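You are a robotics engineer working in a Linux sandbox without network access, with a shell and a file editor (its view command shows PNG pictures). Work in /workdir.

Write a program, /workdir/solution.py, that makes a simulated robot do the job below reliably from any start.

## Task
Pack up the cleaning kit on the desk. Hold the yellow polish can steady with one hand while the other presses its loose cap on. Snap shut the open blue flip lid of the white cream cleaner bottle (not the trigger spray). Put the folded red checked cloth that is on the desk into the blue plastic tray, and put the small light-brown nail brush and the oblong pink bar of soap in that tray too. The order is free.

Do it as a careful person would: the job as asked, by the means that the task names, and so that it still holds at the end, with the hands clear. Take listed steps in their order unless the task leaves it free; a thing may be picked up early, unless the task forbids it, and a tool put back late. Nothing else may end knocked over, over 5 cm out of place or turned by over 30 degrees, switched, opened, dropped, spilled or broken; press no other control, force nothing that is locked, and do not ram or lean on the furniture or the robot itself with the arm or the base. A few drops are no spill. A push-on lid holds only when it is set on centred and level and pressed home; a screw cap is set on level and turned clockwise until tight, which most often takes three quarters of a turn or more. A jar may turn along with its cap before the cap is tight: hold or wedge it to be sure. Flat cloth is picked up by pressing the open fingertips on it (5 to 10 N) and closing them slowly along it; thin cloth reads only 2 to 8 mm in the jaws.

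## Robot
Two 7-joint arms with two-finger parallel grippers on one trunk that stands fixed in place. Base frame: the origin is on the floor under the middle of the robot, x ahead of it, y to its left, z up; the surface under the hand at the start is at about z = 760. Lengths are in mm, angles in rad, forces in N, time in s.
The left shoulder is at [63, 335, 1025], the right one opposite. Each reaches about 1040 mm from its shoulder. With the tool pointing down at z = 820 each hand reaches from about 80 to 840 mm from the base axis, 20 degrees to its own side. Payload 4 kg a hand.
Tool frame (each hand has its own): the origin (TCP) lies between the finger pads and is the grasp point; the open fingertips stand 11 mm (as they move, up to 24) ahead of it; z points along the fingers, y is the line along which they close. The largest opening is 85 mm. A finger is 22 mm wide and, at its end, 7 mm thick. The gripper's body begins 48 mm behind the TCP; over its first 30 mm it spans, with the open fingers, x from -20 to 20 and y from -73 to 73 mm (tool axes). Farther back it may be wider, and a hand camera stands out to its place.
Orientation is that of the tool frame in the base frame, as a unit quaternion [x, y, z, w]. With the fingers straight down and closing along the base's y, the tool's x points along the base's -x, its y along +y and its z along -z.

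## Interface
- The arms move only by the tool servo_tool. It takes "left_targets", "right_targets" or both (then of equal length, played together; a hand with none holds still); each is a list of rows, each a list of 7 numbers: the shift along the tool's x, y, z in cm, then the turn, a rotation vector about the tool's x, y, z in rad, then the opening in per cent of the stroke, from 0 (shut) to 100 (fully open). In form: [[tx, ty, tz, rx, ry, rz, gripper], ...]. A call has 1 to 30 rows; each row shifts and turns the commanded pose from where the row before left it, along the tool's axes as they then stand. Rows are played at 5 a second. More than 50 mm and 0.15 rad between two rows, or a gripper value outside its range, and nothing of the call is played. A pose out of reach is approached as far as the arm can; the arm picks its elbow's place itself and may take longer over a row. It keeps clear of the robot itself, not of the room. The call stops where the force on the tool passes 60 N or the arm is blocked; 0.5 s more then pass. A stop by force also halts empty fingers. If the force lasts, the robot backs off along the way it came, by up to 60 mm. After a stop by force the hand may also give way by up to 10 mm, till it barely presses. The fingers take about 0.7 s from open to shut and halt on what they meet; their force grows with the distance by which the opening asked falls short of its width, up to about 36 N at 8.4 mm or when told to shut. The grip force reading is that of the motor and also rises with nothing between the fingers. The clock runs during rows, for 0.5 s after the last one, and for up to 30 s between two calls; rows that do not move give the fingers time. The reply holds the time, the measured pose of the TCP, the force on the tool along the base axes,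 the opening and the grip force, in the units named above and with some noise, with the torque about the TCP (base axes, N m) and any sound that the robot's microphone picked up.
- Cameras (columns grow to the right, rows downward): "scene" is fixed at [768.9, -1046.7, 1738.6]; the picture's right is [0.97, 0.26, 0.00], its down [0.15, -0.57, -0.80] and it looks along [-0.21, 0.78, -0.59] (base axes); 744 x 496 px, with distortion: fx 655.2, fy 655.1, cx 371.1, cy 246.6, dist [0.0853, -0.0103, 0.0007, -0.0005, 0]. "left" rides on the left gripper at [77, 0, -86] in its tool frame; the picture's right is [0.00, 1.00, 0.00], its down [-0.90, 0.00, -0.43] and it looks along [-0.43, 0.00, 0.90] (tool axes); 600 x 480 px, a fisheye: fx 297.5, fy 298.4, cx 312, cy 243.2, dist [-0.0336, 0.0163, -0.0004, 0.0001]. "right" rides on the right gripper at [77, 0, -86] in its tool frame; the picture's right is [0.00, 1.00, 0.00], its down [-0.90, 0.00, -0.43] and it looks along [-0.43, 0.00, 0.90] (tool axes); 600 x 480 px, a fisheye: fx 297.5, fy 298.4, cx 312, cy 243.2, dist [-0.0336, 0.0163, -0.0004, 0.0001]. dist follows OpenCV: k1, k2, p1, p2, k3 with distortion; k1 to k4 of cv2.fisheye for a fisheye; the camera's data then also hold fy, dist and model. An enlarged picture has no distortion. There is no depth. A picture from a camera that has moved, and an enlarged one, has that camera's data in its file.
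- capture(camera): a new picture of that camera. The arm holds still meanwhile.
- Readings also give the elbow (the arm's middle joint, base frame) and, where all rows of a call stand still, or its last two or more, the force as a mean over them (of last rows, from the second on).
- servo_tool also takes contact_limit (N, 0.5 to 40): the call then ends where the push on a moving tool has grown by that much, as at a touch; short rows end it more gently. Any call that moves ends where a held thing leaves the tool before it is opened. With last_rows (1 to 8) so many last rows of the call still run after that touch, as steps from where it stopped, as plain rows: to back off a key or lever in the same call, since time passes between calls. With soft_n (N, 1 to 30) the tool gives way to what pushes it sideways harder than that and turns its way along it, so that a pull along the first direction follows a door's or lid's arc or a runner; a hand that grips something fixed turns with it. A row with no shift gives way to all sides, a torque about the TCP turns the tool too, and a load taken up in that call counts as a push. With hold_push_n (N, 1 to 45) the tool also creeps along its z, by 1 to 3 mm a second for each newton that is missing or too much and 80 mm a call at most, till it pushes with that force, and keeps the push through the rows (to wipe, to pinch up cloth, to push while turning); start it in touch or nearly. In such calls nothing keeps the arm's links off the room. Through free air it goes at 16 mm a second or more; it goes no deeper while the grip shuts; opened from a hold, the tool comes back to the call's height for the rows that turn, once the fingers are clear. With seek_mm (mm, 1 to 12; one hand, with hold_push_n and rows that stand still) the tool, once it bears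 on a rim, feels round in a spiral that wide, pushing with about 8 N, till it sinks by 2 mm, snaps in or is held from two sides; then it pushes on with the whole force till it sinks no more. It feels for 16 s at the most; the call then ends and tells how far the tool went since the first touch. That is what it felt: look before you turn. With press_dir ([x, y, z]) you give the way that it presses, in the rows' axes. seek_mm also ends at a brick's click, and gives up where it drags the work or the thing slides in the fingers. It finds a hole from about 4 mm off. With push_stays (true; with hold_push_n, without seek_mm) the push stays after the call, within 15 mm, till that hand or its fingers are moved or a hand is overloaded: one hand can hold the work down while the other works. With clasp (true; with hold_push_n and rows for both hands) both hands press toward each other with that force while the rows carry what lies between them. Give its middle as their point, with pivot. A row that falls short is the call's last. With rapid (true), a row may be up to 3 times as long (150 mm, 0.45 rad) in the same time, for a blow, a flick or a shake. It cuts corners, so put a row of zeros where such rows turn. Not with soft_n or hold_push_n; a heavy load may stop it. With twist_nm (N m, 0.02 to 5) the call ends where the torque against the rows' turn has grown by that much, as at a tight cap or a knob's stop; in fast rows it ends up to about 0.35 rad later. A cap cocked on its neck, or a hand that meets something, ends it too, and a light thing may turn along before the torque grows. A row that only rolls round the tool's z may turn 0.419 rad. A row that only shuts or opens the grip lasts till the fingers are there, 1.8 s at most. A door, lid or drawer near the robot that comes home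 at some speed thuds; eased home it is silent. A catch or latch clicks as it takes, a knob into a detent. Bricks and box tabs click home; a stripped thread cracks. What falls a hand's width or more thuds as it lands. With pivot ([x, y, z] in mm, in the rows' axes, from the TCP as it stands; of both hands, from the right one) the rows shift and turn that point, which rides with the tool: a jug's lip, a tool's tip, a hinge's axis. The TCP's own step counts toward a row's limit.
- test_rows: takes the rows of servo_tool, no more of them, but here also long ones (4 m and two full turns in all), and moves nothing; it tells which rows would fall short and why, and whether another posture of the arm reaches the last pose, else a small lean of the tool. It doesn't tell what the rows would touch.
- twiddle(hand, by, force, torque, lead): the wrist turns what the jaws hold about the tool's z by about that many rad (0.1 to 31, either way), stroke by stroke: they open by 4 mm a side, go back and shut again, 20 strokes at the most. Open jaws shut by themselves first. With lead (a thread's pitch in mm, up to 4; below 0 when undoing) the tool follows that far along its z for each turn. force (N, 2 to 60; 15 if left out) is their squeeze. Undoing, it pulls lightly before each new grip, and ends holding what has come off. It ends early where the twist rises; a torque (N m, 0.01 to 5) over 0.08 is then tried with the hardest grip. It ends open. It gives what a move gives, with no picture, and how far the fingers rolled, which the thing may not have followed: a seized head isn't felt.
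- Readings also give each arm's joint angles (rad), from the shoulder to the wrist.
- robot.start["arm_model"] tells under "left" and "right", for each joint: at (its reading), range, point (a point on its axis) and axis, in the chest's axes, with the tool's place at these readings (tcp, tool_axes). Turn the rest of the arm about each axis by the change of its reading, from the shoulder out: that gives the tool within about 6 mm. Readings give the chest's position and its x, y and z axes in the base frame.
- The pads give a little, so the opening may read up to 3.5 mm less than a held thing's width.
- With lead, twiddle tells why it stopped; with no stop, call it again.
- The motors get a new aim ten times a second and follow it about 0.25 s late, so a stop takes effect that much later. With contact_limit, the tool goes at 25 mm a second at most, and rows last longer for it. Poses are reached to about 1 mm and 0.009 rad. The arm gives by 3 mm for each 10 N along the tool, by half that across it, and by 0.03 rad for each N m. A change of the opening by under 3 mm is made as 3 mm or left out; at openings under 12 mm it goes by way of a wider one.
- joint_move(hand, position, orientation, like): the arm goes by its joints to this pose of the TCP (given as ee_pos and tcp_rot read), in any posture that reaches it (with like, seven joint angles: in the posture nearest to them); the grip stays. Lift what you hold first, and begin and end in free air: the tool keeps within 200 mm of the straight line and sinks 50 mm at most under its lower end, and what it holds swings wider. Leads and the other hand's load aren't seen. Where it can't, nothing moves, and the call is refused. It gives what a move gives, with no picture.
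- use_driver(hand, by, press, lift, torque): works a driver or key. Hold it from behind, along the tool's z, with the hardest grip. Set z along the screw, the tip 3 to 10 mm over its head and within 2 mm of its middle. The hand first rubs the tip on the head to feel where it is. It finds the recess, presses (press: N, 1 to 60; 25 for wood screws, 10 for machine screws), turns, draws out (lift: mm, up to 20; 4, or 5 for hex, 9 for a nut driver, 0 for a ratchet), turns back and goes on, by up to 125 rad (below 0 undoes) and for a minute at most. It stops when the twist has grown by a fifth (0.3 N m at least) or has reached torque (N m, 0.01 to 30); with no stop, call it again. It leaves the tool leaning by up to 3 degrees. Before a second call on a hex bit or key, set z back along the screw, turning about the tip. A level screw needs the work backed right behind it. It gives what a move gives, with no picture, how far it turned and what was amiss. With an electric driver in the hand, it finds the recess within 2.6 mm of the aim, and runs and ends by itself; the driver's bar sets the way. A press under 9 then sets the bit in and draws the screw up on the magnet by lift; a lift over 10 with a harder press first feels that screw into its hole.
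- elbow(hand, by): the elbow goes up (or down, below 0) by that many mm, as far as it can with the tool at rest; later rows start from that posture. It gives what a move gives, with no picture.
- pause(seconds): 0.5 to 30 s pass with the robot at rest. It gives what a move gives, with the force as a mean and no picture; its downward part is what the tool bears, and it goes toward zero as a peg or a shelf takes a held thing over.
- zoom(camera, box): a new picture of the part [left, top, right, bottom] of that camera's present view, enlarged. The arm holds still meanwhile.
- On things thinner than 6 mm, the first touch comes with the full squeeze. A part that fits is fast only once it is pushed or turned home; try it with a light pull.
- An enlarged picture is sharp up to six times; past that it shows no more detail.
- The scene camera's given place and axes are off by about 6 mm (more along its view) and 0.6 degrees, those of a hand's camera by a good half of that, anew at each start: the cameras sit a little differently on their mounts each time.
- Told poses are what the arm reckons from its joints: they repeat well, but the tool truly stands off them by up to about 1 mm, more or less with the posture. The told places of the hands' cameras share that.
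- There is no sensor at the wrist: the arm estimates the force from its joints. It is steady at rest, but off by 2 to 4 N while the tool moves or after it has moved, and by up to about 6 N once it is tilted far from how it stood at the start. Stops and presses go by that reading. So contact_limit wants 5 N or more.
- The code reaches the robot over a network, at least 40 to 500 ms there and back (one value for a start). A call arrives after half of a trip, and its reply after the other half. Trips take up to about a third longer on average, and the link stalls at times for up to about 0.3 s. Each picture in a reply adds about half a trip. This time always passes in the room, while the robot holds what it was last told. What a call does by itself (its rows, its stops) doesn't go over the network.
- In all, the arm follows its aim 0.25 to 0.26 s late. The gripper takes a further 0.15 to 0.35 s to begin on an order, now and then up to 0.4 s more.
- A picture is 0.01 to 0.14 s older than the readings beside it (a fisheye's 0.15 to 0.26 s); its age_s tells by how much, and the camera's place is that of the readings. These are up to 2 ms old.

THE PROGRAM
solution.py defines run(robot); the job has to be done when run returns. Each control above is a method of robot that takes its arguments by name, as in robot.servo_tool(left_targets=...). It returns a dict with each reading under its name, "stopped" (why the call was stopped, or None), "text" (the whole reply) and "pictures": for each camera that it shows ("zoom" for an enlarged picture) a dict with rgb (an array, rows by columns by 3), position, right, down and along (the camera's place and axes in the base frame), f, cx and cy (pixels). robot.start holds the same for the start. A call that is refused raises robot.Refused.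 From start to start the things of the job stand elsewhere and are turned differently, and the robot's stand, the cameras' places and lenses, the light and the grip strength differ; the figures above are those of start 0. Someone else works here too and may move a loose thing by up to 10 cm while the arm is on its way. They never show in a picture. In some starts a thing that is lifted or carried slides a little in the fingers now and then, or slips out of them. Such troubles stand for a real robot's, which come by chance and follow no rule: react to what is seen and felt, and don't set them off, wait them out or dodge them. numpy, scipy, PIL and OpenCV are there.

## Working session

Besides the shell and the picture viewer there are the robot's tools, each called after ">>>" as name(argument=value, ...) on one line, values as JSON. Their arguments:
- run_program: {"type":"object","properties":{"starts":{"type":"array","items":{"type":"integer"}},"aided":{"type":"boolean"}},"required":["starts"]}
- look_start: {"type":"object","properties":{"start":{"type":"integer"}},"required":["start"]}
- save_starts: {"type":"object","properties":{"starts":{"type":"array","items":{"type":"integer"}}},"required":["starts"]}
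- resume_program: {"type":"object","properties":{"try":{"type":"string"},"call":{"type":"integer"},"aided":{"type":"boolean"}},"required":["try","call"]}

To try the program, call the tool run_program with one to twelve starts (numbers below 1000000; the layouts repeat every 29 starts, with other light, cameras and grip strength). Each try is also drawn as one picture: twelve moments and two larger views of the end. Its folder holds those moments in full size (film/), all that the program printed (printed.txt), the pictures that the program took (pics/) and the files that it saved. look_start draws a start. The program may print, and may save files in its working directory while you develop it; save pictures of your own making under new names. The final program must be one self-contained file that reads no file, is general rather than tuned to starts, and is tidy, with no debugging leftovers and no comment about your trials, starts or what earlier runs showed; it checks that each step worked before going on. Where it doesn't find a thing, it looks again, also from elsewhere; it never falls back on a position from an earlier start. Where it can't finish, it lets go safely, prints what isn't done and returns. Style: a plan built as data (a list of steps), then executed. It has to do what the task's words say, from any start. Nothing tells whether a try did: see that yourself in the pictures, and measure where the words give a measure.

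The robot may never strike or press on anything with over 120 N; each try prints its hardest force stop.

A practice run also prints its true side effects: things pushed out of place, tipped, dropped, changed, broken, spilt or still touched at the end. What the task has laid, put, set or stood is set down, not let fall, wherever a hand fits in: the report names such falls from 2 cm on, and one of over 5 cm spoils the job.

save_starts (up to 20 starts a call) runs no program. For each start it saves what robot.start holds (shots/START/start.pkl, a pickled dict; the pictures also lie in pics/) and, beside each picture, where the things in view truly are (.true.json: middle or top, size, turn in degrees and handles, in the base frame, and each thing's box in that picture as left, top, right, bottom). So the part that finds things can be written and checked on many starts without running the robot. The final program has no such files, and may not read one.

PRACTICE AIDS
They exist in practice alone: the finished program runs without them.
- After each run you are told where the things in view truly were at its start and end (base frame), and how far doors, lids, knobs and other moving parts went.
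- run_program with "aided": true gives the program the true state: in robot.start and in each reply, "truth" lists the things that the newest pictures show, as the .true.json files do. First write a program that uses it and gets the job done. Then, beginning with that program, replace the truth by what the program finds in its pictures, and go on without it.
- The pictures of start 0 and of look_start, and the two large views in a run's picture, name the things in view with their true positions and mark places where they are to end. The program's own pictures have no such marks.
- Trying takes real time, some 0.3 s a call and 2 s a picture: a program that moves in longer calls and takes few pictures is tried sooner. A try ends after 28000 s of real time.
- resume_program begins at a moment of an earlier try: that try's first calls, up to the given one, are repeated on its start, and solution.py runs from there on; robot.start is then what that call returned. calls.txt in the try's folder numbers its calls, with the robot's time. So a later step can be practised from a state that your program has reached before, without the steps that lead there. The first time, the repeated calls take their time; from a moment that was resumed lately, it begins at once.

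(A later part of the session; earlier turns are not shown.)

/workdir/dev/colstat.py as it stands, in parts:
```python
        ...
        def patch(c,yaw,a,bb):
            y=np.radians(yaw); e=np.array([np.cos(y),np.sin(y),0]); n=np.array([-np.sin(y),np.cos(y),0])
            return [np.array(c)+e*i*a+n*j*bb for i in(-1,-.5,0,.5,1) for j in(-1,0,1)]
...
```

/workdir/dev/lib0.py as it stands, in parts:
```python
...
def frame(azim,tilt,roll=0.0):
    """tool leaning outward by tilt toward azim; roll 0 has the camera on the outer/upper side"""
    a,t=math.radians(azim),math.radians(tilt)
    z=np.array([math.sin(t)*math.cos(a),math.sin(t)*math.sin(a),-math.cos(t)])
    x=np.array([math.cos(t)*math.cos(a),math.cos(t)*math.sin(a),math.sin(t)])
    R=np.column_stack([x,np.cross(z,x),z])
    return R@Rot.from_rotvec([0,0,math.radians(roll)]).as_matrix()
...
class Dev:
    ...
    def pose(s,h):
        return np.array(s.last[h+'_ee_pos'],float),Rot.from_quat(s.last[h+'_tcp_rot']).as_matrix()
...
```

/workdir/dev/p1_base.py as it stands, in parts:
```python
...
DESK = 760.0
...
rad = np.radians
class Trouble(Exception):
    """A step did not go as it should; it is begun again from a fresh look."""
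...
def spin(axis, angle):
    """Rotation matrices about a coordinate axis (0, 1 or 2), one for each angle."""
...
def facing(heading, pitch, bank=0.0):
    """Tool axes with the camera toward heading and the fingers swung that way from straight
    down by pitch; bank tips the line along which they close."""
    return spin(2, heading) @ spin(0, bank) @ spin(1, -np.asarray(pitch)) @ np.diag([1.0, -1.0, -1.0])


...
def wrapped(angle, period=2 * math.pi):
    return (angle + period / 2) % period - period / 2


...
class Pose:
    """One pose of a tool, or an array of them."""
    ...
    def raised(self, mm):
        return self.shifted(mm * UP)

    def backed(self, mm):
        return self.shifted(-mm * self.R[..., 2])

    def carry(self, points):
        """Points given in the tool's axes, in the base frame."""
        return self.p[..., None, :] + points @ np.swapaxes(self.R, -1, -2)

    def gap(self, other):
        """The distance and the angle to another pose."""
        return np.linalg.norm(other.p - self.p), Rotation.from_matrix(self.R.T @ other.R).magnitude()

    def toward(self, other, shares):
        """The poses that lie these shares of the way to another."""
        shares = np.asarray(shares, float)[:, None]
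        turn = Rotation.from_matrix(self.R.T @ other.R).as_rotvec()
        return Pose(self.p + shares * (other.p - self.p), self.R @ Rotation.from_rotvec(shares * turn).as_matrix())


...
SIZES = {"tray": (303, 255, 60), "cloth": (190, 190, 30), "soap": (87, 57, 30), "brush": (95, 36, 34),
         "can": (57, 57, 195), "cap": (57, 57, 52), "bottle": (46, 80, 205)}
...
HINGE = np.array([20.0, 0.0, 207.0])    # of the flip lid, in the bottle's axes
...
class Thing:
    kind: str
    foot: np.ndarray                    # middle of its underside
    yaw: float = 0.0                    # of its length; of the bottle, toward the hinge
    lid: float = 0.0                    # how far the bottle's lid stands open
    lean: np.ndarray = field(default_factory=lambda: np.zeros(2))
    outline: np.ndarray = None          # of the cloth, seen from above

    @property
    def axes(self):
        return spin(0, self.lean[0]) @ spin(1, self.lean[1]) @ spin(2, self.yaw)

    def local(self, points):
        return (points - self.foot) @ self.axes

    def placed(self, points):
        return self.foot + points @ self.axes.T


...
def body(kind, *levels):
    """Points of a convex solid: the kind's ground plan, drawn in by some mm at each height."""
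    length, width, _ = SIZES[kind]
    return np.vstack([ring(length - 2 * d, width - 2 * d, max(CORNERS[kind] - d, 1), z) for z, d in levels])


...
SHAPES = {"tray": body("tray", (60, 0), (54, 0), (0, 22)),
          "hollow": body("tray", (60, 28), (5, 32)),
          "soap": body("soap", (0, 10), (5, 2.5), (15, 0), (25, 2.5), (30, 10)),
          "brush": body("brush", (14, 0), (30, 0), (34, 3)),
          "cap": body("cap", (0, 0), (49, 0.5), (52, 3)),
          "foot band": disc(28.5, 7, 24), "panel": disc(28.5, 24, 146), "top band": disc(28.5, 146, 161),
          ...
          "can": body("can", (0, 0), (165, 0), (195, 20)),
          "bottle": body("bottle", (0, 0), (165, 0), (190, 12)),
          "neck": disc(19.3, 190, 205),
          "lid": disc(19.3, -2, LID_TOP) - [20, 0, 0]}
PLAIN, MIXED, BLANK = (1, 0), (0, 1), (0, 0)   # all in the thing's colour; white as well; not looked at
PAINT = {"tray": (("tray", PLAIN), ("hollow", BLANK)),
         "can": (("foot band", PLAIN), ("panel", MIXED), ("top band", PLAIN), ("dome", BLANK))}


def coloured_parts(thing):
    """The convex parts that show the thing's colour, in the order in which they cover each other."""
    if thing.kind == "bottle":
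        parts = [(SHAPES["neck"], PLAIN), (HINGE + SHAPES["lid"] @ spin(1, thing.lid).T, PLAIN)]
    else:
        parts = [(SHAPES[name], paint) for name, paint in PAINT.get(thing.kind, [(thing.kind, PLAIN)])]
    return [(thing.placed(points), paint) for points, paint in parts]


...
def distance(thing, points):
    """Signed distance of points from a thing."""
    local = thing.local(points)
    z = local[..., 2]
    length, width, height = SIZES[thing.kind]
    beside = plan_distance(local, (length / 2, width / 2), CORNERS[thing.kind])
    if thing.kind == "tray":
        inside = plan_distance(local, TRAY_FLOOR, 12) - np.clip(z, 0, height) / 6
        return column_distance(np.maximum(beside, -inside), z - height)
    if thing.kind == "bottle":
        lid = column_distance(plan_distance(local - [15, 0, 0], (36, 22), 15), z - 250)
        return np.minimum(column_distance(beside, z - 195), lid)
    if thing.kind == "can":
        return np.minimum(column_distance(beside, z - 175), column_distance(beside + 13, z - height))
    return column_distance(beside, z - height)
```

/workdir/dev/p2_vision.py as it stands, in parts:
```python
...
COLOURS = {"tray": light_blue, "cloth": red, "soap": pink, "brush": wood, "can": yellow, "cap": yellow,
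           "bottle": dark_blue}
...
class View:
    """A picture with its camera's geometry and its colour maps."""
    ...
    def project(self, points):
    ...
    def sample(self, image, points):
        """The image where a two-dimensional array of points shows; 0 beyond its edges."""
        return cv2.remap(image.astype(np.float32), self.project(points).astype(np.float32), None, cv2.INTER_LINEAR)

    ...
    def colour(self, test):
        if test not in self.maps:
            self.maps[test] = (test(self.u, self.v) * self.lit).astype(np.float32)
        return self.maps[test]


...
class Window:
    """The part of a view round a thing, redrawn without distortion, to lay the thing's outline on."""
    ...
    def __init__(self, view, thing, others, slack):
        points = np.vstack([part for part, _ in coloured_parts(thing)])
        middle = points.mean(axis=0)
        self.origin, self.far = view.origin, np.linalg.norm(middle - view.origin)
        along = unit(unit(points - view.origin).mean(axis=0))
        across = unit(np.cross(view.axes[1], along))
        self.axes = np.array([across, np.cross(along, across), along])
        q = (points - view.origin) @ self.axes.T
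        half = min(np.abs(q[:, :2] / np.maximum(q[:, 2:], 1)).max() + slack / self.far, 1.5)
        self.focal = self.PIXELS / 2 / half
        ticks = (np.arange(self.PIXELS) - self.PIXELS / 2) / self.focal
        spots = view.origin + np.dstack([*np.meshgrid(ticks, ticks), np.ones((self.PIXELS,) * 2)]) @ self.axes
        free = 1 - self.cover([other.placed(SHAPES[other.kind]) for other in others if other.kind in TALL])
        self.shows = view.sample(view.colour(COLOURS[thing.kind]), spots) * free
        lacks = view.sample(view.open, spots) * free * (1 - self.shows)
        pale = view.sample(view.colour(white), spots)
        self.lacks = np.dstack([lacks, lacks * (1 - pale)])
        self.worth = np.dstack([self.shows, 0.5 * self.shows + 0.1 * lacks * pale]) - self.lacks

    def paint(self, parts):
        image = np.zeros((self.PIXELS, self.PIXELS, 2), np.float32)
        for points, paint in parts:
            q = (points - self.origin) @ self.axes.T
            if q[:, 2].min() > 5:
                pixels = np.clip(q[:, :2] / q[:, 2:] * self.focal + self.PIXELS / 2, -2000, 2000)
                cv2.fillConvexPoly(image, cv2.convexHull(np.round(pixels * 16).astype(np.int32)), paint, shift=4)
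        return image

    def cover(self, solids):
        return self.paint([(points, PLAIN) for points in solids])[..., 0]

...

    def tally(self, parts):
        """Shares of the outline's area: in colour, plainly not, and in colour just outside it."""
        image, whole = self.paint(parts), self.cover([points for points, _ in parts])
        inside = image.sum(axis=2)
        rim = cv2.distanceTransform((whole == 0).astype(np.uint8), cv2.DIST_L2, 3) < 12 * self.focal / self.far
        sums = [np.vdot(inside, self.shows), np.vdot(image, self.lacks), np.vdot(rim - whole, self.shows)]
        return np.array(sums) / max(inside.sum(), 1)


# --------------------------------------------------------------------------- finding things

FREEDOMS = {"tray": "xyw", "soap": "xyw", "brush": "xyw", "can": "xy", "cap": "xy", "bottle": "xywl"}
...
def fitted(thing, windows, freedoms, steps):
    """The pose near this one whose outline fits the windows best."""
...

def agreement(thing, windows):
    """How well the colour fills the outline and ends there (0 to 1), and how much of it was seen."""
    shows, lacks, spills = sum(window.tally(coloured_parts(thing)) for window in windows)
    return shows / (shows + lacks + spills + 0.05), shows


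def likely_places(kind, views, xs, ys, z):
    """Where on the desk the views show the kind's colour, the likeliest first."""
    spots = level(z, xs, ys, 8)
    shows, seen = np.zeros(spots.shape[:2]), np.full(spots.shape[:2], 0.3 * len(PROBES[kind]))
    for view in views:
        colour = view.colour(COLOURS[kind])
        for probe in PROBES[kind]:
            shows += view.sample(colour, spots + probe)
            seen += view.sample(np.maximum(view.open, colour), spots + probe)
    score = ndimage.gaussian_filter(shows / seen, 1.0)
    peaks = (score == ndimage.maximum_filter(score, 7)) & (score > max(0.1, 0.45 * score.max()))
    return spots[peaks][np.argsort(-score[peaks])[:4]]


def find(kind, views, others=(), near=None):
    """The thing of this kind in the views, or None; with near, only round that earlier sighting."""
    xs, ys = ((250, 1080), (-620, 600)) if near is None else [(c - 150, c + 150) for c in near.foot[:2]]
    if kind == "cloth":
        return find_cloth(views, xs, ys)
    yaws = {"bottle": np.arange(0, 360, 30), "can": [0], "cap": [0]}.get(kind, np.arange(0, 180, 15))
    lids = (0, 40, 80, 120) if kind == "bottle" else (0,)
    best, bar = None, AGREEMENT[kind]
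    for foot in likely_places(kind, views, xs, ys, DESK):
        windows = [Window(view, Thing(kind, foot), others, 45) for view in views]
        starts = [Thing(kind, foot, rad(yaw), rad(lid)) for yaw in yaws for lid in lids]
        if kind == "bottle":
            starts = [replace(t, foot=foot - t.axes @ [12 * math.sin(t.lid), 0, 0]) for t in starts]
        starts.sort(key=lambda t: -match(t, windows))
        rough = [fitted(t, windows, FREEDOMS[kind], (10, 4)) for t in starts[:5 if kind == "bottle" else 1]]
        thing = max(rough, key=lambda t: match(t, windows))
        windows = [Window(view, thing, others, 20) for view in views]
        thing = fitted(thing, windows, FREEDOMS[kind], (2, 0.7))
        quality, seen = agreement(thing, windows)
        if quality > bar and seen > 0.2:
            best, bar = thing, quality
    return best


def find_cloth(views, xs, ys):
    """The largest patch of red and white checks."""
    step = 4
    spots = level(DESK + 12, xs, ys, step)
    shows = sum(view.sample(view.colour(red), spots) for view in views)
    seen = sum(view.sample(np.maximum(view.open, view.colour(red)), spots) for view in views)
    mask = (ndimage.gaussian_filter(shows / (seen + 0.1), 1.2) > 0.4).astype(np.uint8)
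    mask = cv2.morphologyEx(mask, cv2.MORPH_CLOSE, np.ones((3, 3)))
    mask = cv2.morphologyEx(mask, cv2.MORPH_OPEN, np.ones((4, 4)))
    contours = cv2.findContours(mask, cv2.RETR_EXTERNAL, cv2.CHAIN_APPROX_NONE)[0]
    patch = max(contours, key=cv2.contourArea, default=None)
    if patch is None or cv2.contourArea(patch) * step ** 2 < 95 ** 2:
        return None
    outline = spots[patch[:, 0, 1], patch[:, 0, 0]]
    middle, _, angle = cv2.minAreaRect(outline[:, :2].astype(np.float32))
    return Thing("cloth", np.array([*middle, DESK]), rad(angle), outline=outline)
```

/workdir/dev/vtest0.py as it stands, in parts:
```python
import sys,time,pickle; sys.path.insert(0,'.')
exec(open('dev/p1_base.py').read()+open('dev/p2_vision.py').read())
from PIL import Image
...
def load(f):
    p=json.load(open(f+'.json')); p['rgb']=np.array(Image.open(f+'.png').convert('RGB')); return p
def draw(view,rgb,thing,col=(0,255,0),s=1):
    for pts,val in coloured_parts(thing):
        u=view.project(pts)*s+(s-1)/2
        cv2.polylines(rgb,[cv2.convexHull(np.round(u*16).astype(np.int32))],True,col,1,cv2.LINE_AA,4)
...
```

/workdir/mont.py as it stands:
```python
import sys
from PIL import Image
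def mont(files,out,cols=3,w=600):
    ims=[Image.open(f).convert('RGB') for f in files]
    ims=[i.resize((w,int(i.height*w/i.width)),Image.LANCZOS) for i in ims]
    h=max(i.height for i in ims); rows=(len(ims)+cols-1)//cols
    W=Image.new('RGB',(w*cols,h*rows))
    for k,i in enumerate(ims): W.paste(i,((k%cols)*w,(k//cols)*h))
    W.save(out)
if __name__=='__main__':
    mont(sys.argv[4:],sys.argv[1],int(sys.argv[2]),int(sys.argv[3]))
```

View /workdir/view/a.png

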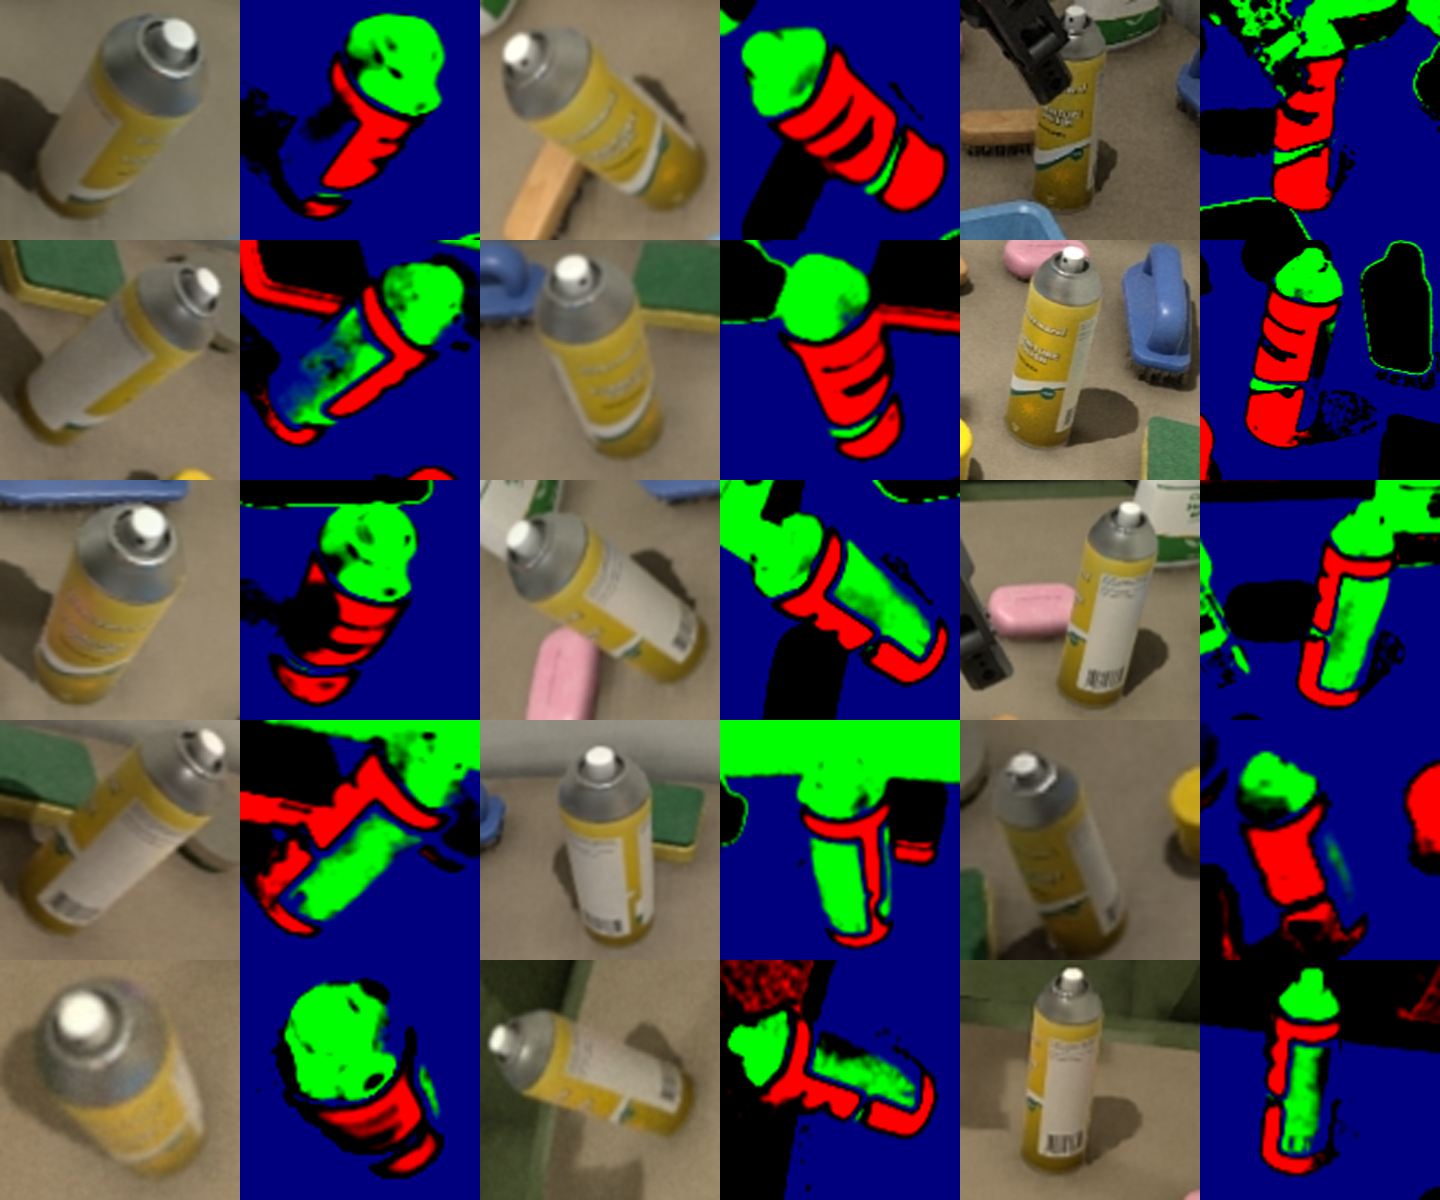

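```bash
cd /workdir && cat dev/e2.py && cat dev/e3.py | head -60 && grep -n "stopped" -r runs/00[2-6]_start0/printed.txt | sed 's/.*stopped/stopped/' | sort | uniq -c | head
```

```text
def run(robot):
    D=Dev(robot)
    sc=Cam(robot.start['pictures']['scene'])
    D.jmove('right',[500,-300,1130],frame(0,0),like=[0,0.2,0,1.3,0,1.6,0])
    H=np.array([570,-330,967.])
    def tip(a,r=30):
        a=math.radians(a); e=np.array([0,-math.cos(a),math.sin(a)]); n=np.array([0,math.sin(a),math.cos(a)])
        return H+r*e+12*n+np.array([0,7,24])
    D.move('right',tip(110)+[0,0,60],grip=0)
    D.move('right',tip(110)); D.J=False
    D.zoom('scene',sc,[570,-350,985],40)
    for a in (100,90,80,70,60,50,40,30,20,10,5):
        D.move('right',tip(a),step=3)
        print('   ',a,D.store['cream cleaner flip lid']['now'],D.store['cream cleaner flip lid']['pivot'],D.store['cream cleaner']['centre'],D.store['cream cleaner']['tilt'])
        if a in(50,10): D.zoom('scene',sc,[570,-350,985],40)
    p=tip(0)
    for dz in (1,-1,-3,-5,-7,-9):
        D.move('right',p+[0,0,dz],step=1)
        print('   ',dz,D.store['cream cleaner flip lid']['now'],D.store['cream cleaner flip lid']['pivot'],D.store['cream cleaner']['centre'],D.store['cream cleaner']['tilt'])
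    D.move('right',p+[0,0,80])
    D.zoom('scene',sc,[570,-350,985],40); D.J=True
    D.move('right',[350,-450,1150])
    # cloth
    D.jmove('left',[468,177,1100],frame(0,0),like=[0.3,0.2,0,1.3,0,1.6,0])
    D.cap('left')
    D.move('left',[468,177,810])
    D.move('left',[468,177,765],step=4,contact_limit=6)
    D.still('left',3,hold_push_n=8)
    rows=[[0,0,0,0,0,0,g] for g in np.linspace(95,0,20)]+[[0,0,0,0,0,0,0]]*3
    D.take(robot.servo_tool(left_targets=rows,hold_push_n=8),'left pinch'); D.grip['left']=0
    D.zoom('scene',sc,[468,177,800],80)
    D.move('left',[468,177,870],step=15)
    D.zoom('scene',sc,[468,177,800],80)
    D.move('left',[468,177,1030],step=15)
    D.zoom('scene',sc,[468,177,900],100); print(D.store['checked cloth'])
    D.cap('left')
    D.move('left',[443,-113,1030],step=20)
    D.move('left',[443,-113,790],step=15,contact_limit=6)
    D.zoom('scene',sc,[443,-113,800],100)
    D.still('left',4,grip=60)
    D.move('left',[443,-113,1030],step=20)
    D.zoom('scene',sc,[443,-113,800],100); print(D.store['checked cloth'])
    D.cap('left')
def run(robot):
    D=Dev(robot)
    sc=Cam(robot.start['pictures']['scene'])
    can=np.array([682,-107,0.]); cap=np.array([750,-190,0.]); Z=np.array([0,0,1.])
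    RL=frame(-35,85); RR=frame(12,25)
    D.jmove('right',[500,-350,1130],frame(0,25),like=[0,0.2,0,1.3,0,1.6,0])
    D.jmove('left',can+Z*1080-130*RL[:,2],RL,like=[0.6,0.2,0,2,0,-0.6,0])
    D.zoom('scene',sc,can+Z*1100-230*RL[:,2],90)
    D.move('left',can+Z*878-90*RL[:,2])
    c=D.cap('left')
    D.move('left',can+Z*878,step=15)
    D.still('left',1,grip=0)
    c=D.cap('left')
    D.move('right',cap+Z*1050-[60,0,0],RR)
    D.move('right',cap+Z*795-100*RR[:,2],RR)
    c=D.cap('right')
    D.move('right',cap+Z*795,RR,step=15)
    D.still('right',1,grip=0)
    D.move('right',cap+Z*1060,RR,step=20)
    print(D.store['lid'])
    D.move('right',can+Z*1030,RR,step=20)
    c=D.cap('right')
    D.move('right',can+Z*985,RR,step=10)
    print(D.store['lid'],D.store['furniture polish can'])
    c=D.cap('left'); D.zoom('scene',sc,can+Z*940,70)
    D.J=False
    D.move('right',can+Z*930,RR,step=3,contact_limit=6)
    print(D.store['lid'],D.store['furniture polish can'])
    c=D.cap('left'); D.zoom('scene',sc,can+Z*940,70)
    d=[float(x) for x in RR.T@-Z]
    for f in (10,20,30,40):
        r=D.still('right',5,hold_push_n=f,press_dir=d); print(r['left_force'],r['left_ee_pos'],r['right_tcp_rot'],r['right_moment'])
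        print(D.store['lid'],D.store['furniture polish can'])
    c=D.cap('left'); D.zoom('scene',sc,can+Z*940,70)
    D.still('right',2,grip=100)
    D.move('right',can+Z*1050,RR)
    D.still('left',2,grip=100)
    D.move('left',can+Z*878-90*RL[:,2])
    c=D.cap('left'); D.zoom('scene',sc,can+Z*940,70)
      1 stopped in row 11 (right hand)': "the force on the tool changed by as much as was asked; the commanded pose now lies on the row's line, as far along as the tool got"}
      1 stopped in row 12 (left hand)': "the force on the tool changed by as much as was asked; the commanded pose now lies on the row's line, as far along as the tool got"}
      1 stopped in row 12 (right hand): the force on the tool changed by as mu', 'stops so far': '1, the hardest at 60 N'}
      2 stopped in row 13 (right hand): the force on the tool changed by as mu', 'stops so far': '1, the hardest at 60 N'}
      1 stopped in row 17 (left hand)': "the force on the tool changed by as much as was asked; the commanded pose now lies on the row's line, as far along as the tool got"}
      1 stopped in row 5 (right hand)': 'the force on the tool passed its limit at 60 N (the readings are from after the stop); the commanded pose is now the measured one'}
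      1 stopped in row 5 (right hand): the arm was blocked; the commanded pose is now the measured one']
      1 stopped in row 5 (right hand): the arm was blocked; the commanded pose', 'heard': 'snap', 'stops so far': '2, the hardest at 60 N'}
      1 stopped in row 7 (left hand): the force on the tool changed by as much', 'stops so far': '2, the hardest at 60 N'}
      2 stopped in row 7 (left hand): the force on the tool changed by as much'}
```

```bash
cd /workdir && python3 - <<'EOF'
import re
s=open('dev/p1_base.py').read()
s=s.replace('''PLAIN, MIXED, BLANK = (1, 0), (0, 1), (0, 0)   # all in the thing's colour; white as well; not looked at
PAINT = {"tray": (("tray", PLAIN), ("hollow", BLANK)),
         "can": (("foot band", PLAIN), ("panel", MIXED), ("top band", PLAIN), ("dome", BLANK))}
''','''# A part is all in its thing's colour, partly so, white or grey, or not looked at.
PLAIN, MIXED, PALE, BLANK = (1, 0, 0), (0, 1, 0), (0, 0, 1), (0, 0, 0)
PAINT = {"tray": (("tray", PLAIN), ("hollow", BLANK)),
         "can": (("foot band", PLAIN), ("panel", MIXED), ("top band", PLAIN), ("dome", PALE))}
''')
open('dev/p1_base.py','w').write(s)
s=open('dev/p2_vision.py').read()
a=s.index("        self.shows = view.sample(view.colour(COLOURS[thing.kind]), spots) * free")
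b=s.index("    def paint(self, parts):")
s=s[:a]+'''        seen = view.sample(view.open, spots) * free
        self.shows = view.sample(view.colour(COLOURS[thing.kind]), spots) * free
        pale = view.sample(view.colour(white), spots) * seen
        lacks = seen * (1 - self.shows)
        self.hits = np.dstack([self.shows, 0.5 * self.shows + 0.1 * pale, 0.5 * pale])
        self.misses = np.dstack([lacks, 0.3 * lacks * (1 - pale), 0.5 * (seen - pale + self.shows)])
        self.worth = self.hits - self.misses

'''+s[b:]
s=s.replace("np.zeros((self.PIXELS, self.PIXELS, 2), np.float32)","np.zeros((self.PIXELS, self.PIXELS, 3), np.float32)")
a=s.index("    def tally(self, parts):")
b=s.index("# --------------------------------------------------------------------------- finding")
s=s[:a]+'''    def tally(self, parts):
        """For each paint, the shares of its area that are as they should be, and that are not."""
        image, whole = self.paint(parts), self.cover([points for points, _ in parts])
        rim = cv2.distanceTransform((whole == 0).astype(np.uint8), cv2.DIST_L2, 3) < 12 * self.focal / self.far
        hits, misses = ((image * maps).sum(axis=(0, 1)) for maps in (self.hits, self.misses))
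        misses[0] += np.vdot(rim - whole, self.shows)
        return np.array([hits, misses]) / np.maximum(image.sum(axis=(0, 1)), 1)


'''+s[b:]
a=s.index("def agreement(thing, windows):")
b=s.index("def likely_places")
s=s[:a]+'''def agreement(thing, windows):
    """How well the colours fill the outline and end there (0 to 1), and how much of it was seen."""
    hits, misses = sum(window.tally(coloured_parts(thing)) for window in windows)
    shares = hits / (hits + misses + 0.05)
    return (min(shares[0] + 0.15, shares[2]) if thing.kind == "can" else shares[0]), hits[0] + misses[0]


'''+s[b:]
open('dev/p2_vision.py','w').write(s)
EOF
cat > dev/p3_arm.py <<'EOF'


# --------------------------------------------------------------------------- the arms

SIDES = {"left": 1, "right": -1}
UPPER_ARM, FOREARM, HAND, STROKE = 420.8, 314.3, 309.5, 85.0


def shoulder(side):
    return np.array([61.0, SIDES[side] * 332.0, 1025.0])


def bearing(side, point):
    """The heading from the shoulder to a point."""
    way = point - shoulder(side)
    return np.arctan2(way[..., 1], way[..., 0])


def fingertip(opening):
    """How far the fingertips stand ahead of the TCP."""
    return 24 - 13 * (opening / STROKE) ** 2.6


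def hand_balls(opening):
    """Balls (x, y, z, radius) that fill the gripper, its camera and the wrist, in the tool's axes."""
    tip, half = fingertip(opening), opening / 2
    finger = [(x, half + 4, tip - z, 5) for x in (-6, 6) for z in (5, 17, 30)]
    finger += [(0, half + 10, tip - 41, 14), (0, 21 + 0.8 * half, tip - 60, 18), (0, 46 + 0.12 * opening, -80, 19),
               (0, 22, -69, 22), (0, 30, -98, 26)]
    paired = np.array(finger + [(57, 24, -154, 29)], float)
    single = [(82, 0, -98, 21), (52, 0, -104, 19), (-33, 0, -102, 27), (0, 0, -125, 42)]
    single += [(0, 0, -z, 50) for z in np.linspace(165, HAND, 5)]
    return np.vstack([paired, paired * [1, -1, 1, 1], single])


def posture(side, pose):
    """For tool poses: the elbow's place and the joint angles when the elbow stands up, and the wrist's
    distance from the shoulder."""
    way = pose.backed(HAND).p - shoulder(side)
    far = np.linalg.norm(way, axis=-1)
    span = np.clip(far, 200, UPPER_ARM + FOREARM - 0.01)
    heading = np.arctan2(way[..., 1], way[..., 0])
    lean = np.arccos(way[..., 2] / far) - np.arccos((UPPER_ARM ** 2 + span ** 2 - FOREARM ** 2) / (2 * UPPER_ARM * span))
    bend = np.arccos((span ** 2 - UPPER_ARM ** 2 - FOREARM ** 2) / (2 * UPPER_ARM * FOREARM))
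    elbow = shoulder(side) + UPPER_ARM * (spin(2, heading) @ spin(1, lean))[..., 2]
    m = np.swapaxes(spin(2, heading) @ spin(1, lean + bend), -1, -2) @ pose.R @ spin(2, math.pi)
    way = np.where(m[..., 0, 2] < 0, -1, 1)
    twist, flex = np.arctan2(way * m[..., 1, 2], way * m[..., 0, 2]), way * np.arccos(np.clip(m[..., 2, 2], -1, 1))
    roll = np.arctan2(way * m[..., 2, 1], -way * m[..., 2, 0])
    sign = SIDES[side]
    return elbow, np.stack([-sign * heading, lean, 0 * lean, bend, sign * twist, flex, sign * roll], axis=-1), far


def in_reach(side, pose):
    _, joints, far = posture(side, pose)
    return (far > 270) & (far < 726) & (np.abs(joints[..., 5]) < 1.98) & (np.abs(joints[..., 6]) < 2.8)


def arm_balls(side, pose, opening, load=None, elbow=None):
    """Balls that fill the whole arm and its load at these poses, in the base frame."""
    balls = hand_balls(opening) if load is None else np.vstack([hand_balls(opening), load])
    elbow = (posture(side, pose)[0] if elbow is None else elbow)[..., None, :]
    wrist = pose.backed(HAND).p[..., None, :]
    shares = np.linspace(0, 0.84, 6)[:, None]
    links = [elbow + shares * (end - elbow) for end in (wrist, shoulder(side))]
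    centres = np.concatenate([pose.carry(balls[:, :3]), *links], axis=-2)
    radii = np.concatenate([balls[:, 3], np.full(2 * len(shares), 58.0)])
    return np.concatenate([centres, np.broadcast_to(radii[:, None], centres.shape[:-1] + (1,))], axis=-1)
EOF
cat > dev/vtest1.py <<'EOF'
import sys,time,pickle; sys.path.insert(0,'.')
exec(open('dev/vtest0.py').read().split("if __name__")[0])
exec(open('dev/p3_arm.py').read())
NAMES=dict(can='furniture polish can',cap='lid',bottle='cream cleaner',cloth='checked cloth',tray='blue plastic tray',brush='nail brush',soap='bar of soap')
SP={'right':Pose(np.array([590,-210,1130.]),facing(rad(5),rad(28))),'left':Pose(np.array([600,220,1130.]),facing(rad(-5),rad(28)))}
BALLS=np.vstack([arm_balls(k,SP[k],85) for k in SP])
def pics(d):
    return [d[c]['pictures'][c] for c in('left','right')]
#MAIN
if __name__=='__main__':
  for s in [int(a) for a in sys.argv[1:]] or [1,2,3,4,5,6,8,10,12,13]:
    d=pickle.load(open(f'runs/007_start{s}/survey.pkl','rb')); T=d['truth']
    t0=time.process_time()
    V=[View(p,None,BALLS) for p in pics(d)]
    found=[]; line=f'{s}:'
    for k in('can','bottle','cap','tray','cloth','soap','brush'):
        t=find(k,V,found)
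        if t is None: line+=f' {k} NONE'; continue
        found.append(t); tr=T[NAMES[k]]
        c=np.array(tr['centre']); e=t.foot[:2]-c[:2]
        dy=wrapped(np.degrees(t.yaw)-tr.get('yaw',0)-(90 if k in('tray','bottle') else 0),360 if k=='bottle' else 90 if k=='cloth' else 180)
        line+=f' {k} {e.round(0).astype(int)}'+(f'{dy:.0f}' if k not in('can','cap') else '')+(f' lid{np.degrees(t.lid):.0f}' if k=='bottle' else '')
        if k!='cloth': line+=' q%.2f'%agreement(t,[Window(v,t,found[:-1],20) for v in V])[0]
    print(line,'t%.1f'%(time.process_time()-t0))
    ims=[]
    for v,p in zip(V,pics(d)):
        im=p['rgb'].copy(); im[...,0]=np.where(v.open<.5,im[...,0]//2+90,im[...,0])
        for t in found:
            if t.kind=='cloth': cv2.polylines(im,[np.round(v.project(t.outline)).astype(np.int32)],True,(0,255,0),1)
            else: draw(v,im,t)
        ims.append(im)
    cv2.imwrite(f'view/s{s}.png',np.hstack(ims)[...,::-1])
EOF
python3 dev/vtest1.py; python3 mont.py view/a.png 1 1200 view/s1.png view/s12.png; grep -h jmove runs/007_start1/printed.txt | cut -c1-220; python3 - <<'EOF'
exec(open('/workdir/dev/p1_base.py').read()+open('/workdir/dev/p3_arm.py').read())
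print(posture('right',Pose(np.array([590,-210,1130.]),facing(rad(5),rad(28))))[1].round(2),posture('left',Pose(np.array([600,220,1130.]),facing(rad(-5),rad(28))))[1].round(2))
EOF
```

```text
1: can [ 2 -4] q0.64 bottle [0 3]1 lid57 q0.82 cap [ 1 -2] q0.90 tray [-2  2]-0 q0.85 cloth [8 1]0 soap [4 1]0 q0.87 brush [ 4 -2]-2 q0.85 t1.8
2: can [3 4] q0.59 bottle NONE cap [2 3] q0.90 tray [2 3]0 q0.85 cloth [12  5]0 soap [2 2]-2 q0.86 brush [0 0]-0 q0.82 t1.7
3: can [4 0] q0.63 bottle [249 281]-26 lid0 q0.55 cap [5 2] q0.87 tray [4 5]1 q0.84 cloth [10 -1]5 soap [4 0]0 q0.84 brush [4 2]-0 q0.89 t1.7
4: can [-1 -1] q0.61 bottle [-1  5]-19 lid43 q0.64 cap [0 1] q0.81 tray [1 6]1 q0.73 cloth [14  3]0 soap [0 2]-1 q0.82 brush [3 2]-2 q0.84 t1.7
5: can [5 7] q0.61 bottle [3 1]0 lid83 q0.79 cap [4 4] q0.83 tray [1 2]-0 q0.87 cloth [9 4]3 soap [2 0]2 q0.71 brush [4 4]1 q0.85 t1.8
6: can [ 1 10] q0.51 bottle [ 1 11]-1 lid39 q0.80 cap [1 6] q0.85 tray [-22  26]-90 q0.76 cloth [ 6 11]0 soap [1 4]4 q0.80 brush [1 5]-3 q0.83 t1.6
8: can [ 3 -9] q0.48 bottle [-3 -3]-7 lid75 q0.77 cap [ 3 -3] q0.86 tray [3 0]0 q0.85 cloth [6 3]0 soap [7 0]0 q0.85 brush [ 6 -1]-1 q0.85 t1.9
10: can [ 5 -3] q0.47 bottle [-1  8]-48 lid0 q0.75 cap [ 3 -1] q0.86 tray [1 5]0 q0.74 cloth [8 0]5 soap [1 3]-2 q0.84 brush [3 3]-1 q0.80 t1.8
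12: can NONE bottle NONE cap [1 1] q0.84 tray [1 0]-1 q0.83 cloth [8 1]0 soap [ 2 -1]-0 q0.83 brush [ 2 -1]1 q0.84 t1.7
13: can [ 3 11] q0.55 bottle [ 3 10]-4 lid14 q0.67 cap [5 6] q0.81 tray [-18  24]90 q0.72 cloth [8 9]0 soap [6 5]4 q0.79 brush [5 7]-0 q0.84 t1.7
right jmove [ 590 -210 1130] | t 8.8 p [589.8, -210.3, 1130.1] F [-1.3, 1.4, 0.9] w 85.2 0.1 ('J', [0.38, 0.2, 0.14, 1.48, 0.06, 0.98, -0.18]) {}
left jmove [ 600  220 1130] | t 17.5 p [599.6, 219.8, 1129.6] F [0.4, 0.9, -1.4] w 85.2 0.1 ('J', [0.3, 0.22, 0.07, 1.45, 0.06, 0.98, -0.16]) {}
[ 0.28  0.21  0.    1.47  0.11  0.99 -0.23] [ 0.25  0.23  0.    1.45  0.09  0.99 -0.19]
```

View /workdir/view/a.png

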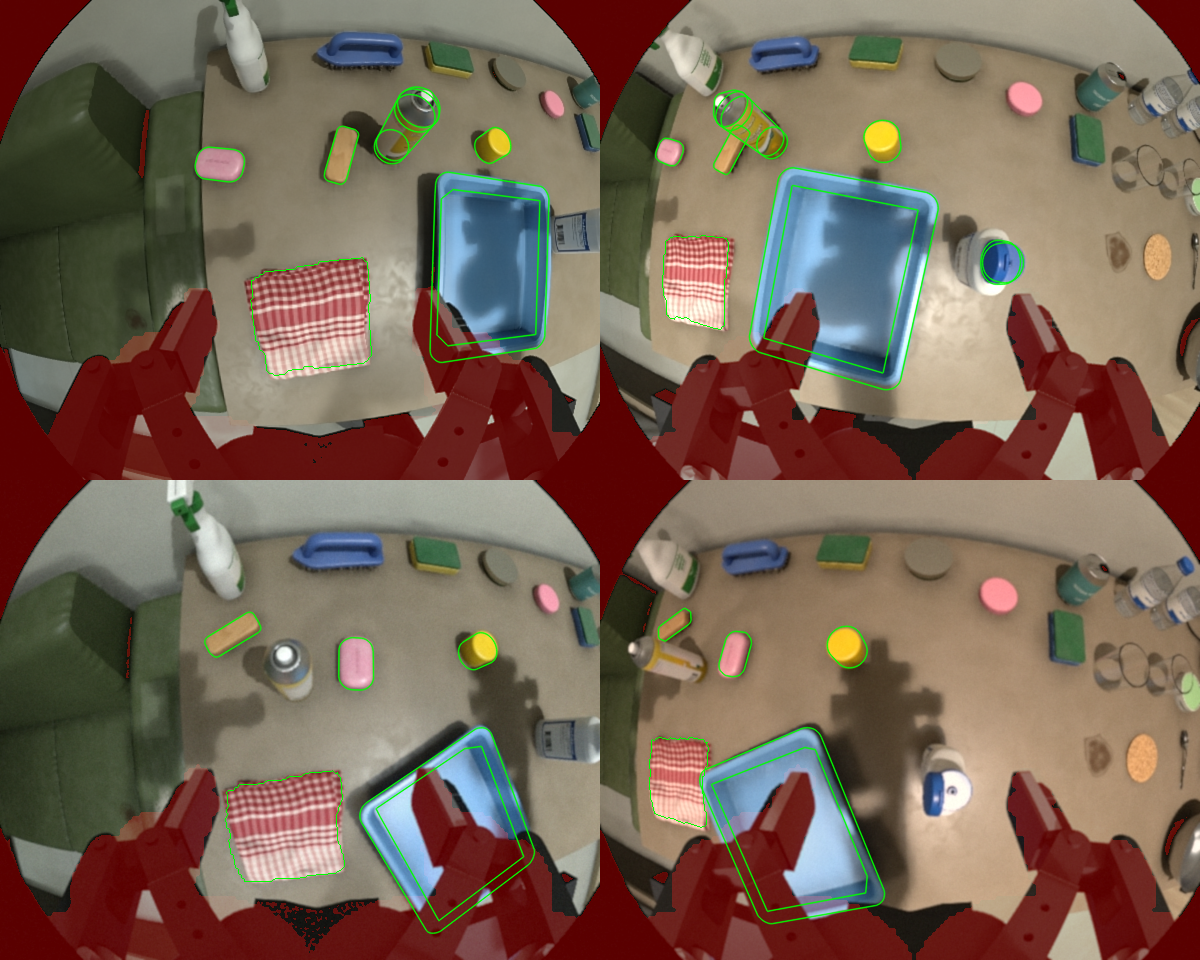

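```bash
cd /workdir && python3 - <<'EOF'
s=open('dev/p1_base.py').read()
s=s.replace('''    outline: np.ndarray = None          # of the cloth, seen from above

''','''    extent: tuple = None                # the cloth's size as it lies

    @property
    def size(self):
        return self.extent or SIZES[self.kind]

''')
s=s.replace("    length, width, height = SIZES[thing.kind]\n    beside","    length, width, height = thing.size\n    beside")
s=s.replace('''          "bottle": body("bottle", (0, 0), (165, 0), (190, 12)),
''','''          "bottle": body("bottle", (0, 0), (165, 0), (190, 12)),
          "shoulder": body("bottle", (135, 0), (160, 1), (186, 10)),
''')
s=s.replace('''        parts = [(SHAPES["neck"], PLAIN), (HINGE + SHAPES["lid"] @ spin(1, thing.lid).T, PLAIN)]''',
'''        lid = HINGE + SHAPES["lid"] @ spin(1, thing.lid).T
        parts = [(SHAPES["shoulder"], PALE), (SHAPES["neck"], PLAIN), (lid, PLAIN)]''')
open('dev/p1_base.py','w').write(s)
s=open('dev/p2_vision.py').read()
s=s.replace('''    outline = spots[patch[:, 0, 1], patch[:, 0, 0]]
    middle, _, angle = cv2.minAreaRect(outline[:, :2].astype(np.float32))
    return Thing("cloth", np.array([*middle, DESK]), rad(angle), outline=outline)''','''    middle, sides, angle = cv2.minAreaRect(spots[patch[:, 0, 1], patch[:, 0, 0], :2].astype(np.float32))
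    return Thing("cloth", np.array([*middle, DESK]), rad(angle), extent=(*sides, SIZES["cloth"][2]))''')
s=s.replace('''        rough = [fitted(t, windows, FREEDOMS[kind], (10, 4)) for t in starts[:5 if kind == "bottle" else 1]]''',
'''        rough = [fitted(t, windows, FREEDOMS[kind], (10, 4)) for t in starts[:6 if kind in ("bottle", "tray") else 1]]''')
s=s.replace('''    return (min(shares[0] + 0.15, shares[2]) if thing.kind == "can" else shares[0]), hits[0] + misses[0]''',
'''    return (shares[0] * shares[2]) ** 0.5 if thing.kind in ("can", "bottle") else shares[0], hits[0] + misses[0]''')
open('dev/p2_vision.py','w').write(s)
EOF
cat >> dev/p3_arm.py <<'EOF'


def strain(side, pose):
    """How awkward poses are for the arm; endless where they are out of reach."""
    _, joints, far = posture(side, pose)
    twist, flex, roll = np.moveaxis(np.abs(joints[..., 4:]), -1, 0)
    cost = np.maximum(far - 690, 0) / 30 + (twist / 1.6) ** 2 + (roll / 2.2) ** 2 + 8 * np.maximum(0.35 - flex, 0)
    return np.where(in_reach(side, pose), cost, np.inf)


class Arm:
    """One arm: its latest readings and its plain moves."""

    def __init__(self, robot, side):
        self.robot, self.side = robot, side
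        self.asked = STROKE             # the opening it was last told
        self.load = None                # balls round what it holds, in the tool's axes
        self.tint = None                # of the desk in its camera
        self.sounds = ""
        self.read(robot.start)

    def read(self, reply):
        position, turn, self.width, force, elbow, joints = (
            reply[f"{self.side}_{name}"] for name in ("ee_pos", "tcp_rot", "width", "force", "elbow", "joint angles"))
        self.pose = Pose(np.array(position, float), Rotation.from_quat(turn).as_matrix())
        self.force, self.elbow, self.joints = np.array(force), np.array(elbow), np.array(joints)
        self.sounds += str(reply.get("heard") or "")

    def balls(self, loaded=True):
        return arm_balls(self.side, self.pose, min(self.width, STROKE), self.load if loaded else None, self.elbow)

    def play(self, rows, **options):
        """Play rows; returns why they were stopped, if they were."""
        for first in range(0, len(rows), 30):
            reply = self.robot.servo_tool(**{self.side + "_targets": rows[first:first + 30]}, **options)
            self.read(reply)
            if reply["stopped"]:
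                return reply["stopped"]
        return None

    def row(self, shift=(0, 0, 0), turn=(0, 0, 0)):
        return [*(float(mm) / 10 for mm in shift), *map(float, turn), float(np.clip(100 * self.asked / STROKE, 0, 100))]

    def follow(self, poses, step, **options):
        """Go straight from pose to pose, by this many mm a row; returns why it was stopped, if it was."""
        rows, last = [], self.pose
        for pose in poses:
            far, angle = last.gap(pose)
            count = max(1, math.ceil(far / step), math.ceil(angle / min(0.12, step / 150)))
            way = last.toward(pose, np.linspace(0, 1, count + 1))
            turn = Rotation.from_matrix(last.R.T @ pose.R).as_rotvec() / count
            rows += [self.row((way.p[i + 1] - way.p[i]) @ way.R[i], turn) for i in range(count)]
            last = pose
        return self.play(rows, **options)

    def move(self, *poses, step=35, **options):
        """Go through free air."""
        stopped = self.follow(poses, step, **options)
        if not stopped and self.pose.gap(poses[-1])[0] > 4:
            stopped = self.follow(poses[-1:], 10, **options)
        if stopped:
            raise Trouble(f"the {self.side} hand was stopped: {stopped}")
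        far, angle = self.pose.gap(poses[-1])
        if far > 8 or angle > 0.08:
            raise Trouble(f"the {self.side} hand fell short by {far:.0f} mm")

    def creep(self, pose):
        """Go slowly to a pose close to things, ready to stop at a touch."""
        self.move(pose, step=5, contact_limit=14)

    def sink(self, depth, force, step=2.0):
        """Go down until the push has grown by this force; tells whether it did."""
        start = self.pose
        stopped = self.follow([start.raised(-depth)], step, contact_limit=force)
        return bool(stopped)

    def grip(self, opening):
        self.asked = min(opening, STROKE)
        self.play([self.row()] * 2)

    def swing(self, pose):
        """Go by the joints into the elbow-up posture at a pose."""
        self.read(self.robot.joint_move(hand=self.side, position=pose.p.tolist(),
                                        orientation=Rotation.from_matrix(pose.R).as_quat().tolist(),
                                        like=posture(self.side, pose)[1].tolist()))
EOF
cat > dev/e7.py <<'EOF'


import pickle
SURVEY = [{"left": ((440, 120, 1130), -5, 36), "right": ((440, -340, 1130), 5, 36)},
          {"left": ((640, 300, 1130), 0, 28), "right": ((640, -140, 1130), 5, 28)}]
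def run(robot):
    arms={s:Arm(robot,s) for s in SIDES}; out={'views':[]}; T={}
    def shot(a):
        r=robot.capture(camera=a.side)
        for t in r.get('truth') or []: T[t['name']]=t
        return (a.side,r['pictures'][a.side],np.vstack([b.balls() for b in arms.values()]))
    for i,rnd in enumerate(SURVEY):
        for s in (("right","left") if i==0 else ("left","right")):
            p,h,pi=rnd[s]; pose=Pose(np.array(p,float),facing(rad(h),rad(pi)))
            arms[s].swing(pose) if i==0 else arms[s].move(pose)
        out['views']+=[shot(a) for a in arms.values()]
    b=np.array(T['cream cleaner']['centre']); b[2]=975
    a=arms['right']; out['bottle']=[]
    for h,pi,back in((0,25,150),(-10,50,130),(40,45,130)):
        pose=Pose(b,facing(rad(h),rad(pi))).backed(back); a.move(pose); out['bottle'].append(shot(a))
    out['truth']=T
    pickle.dump(out,open('survey.pkl','wb'))
EOF
cat dev/p1_base.py dev/p2_vision.py dev/p3_arm.py dev/e7.py > solution.py
```

```text
(no output)
```

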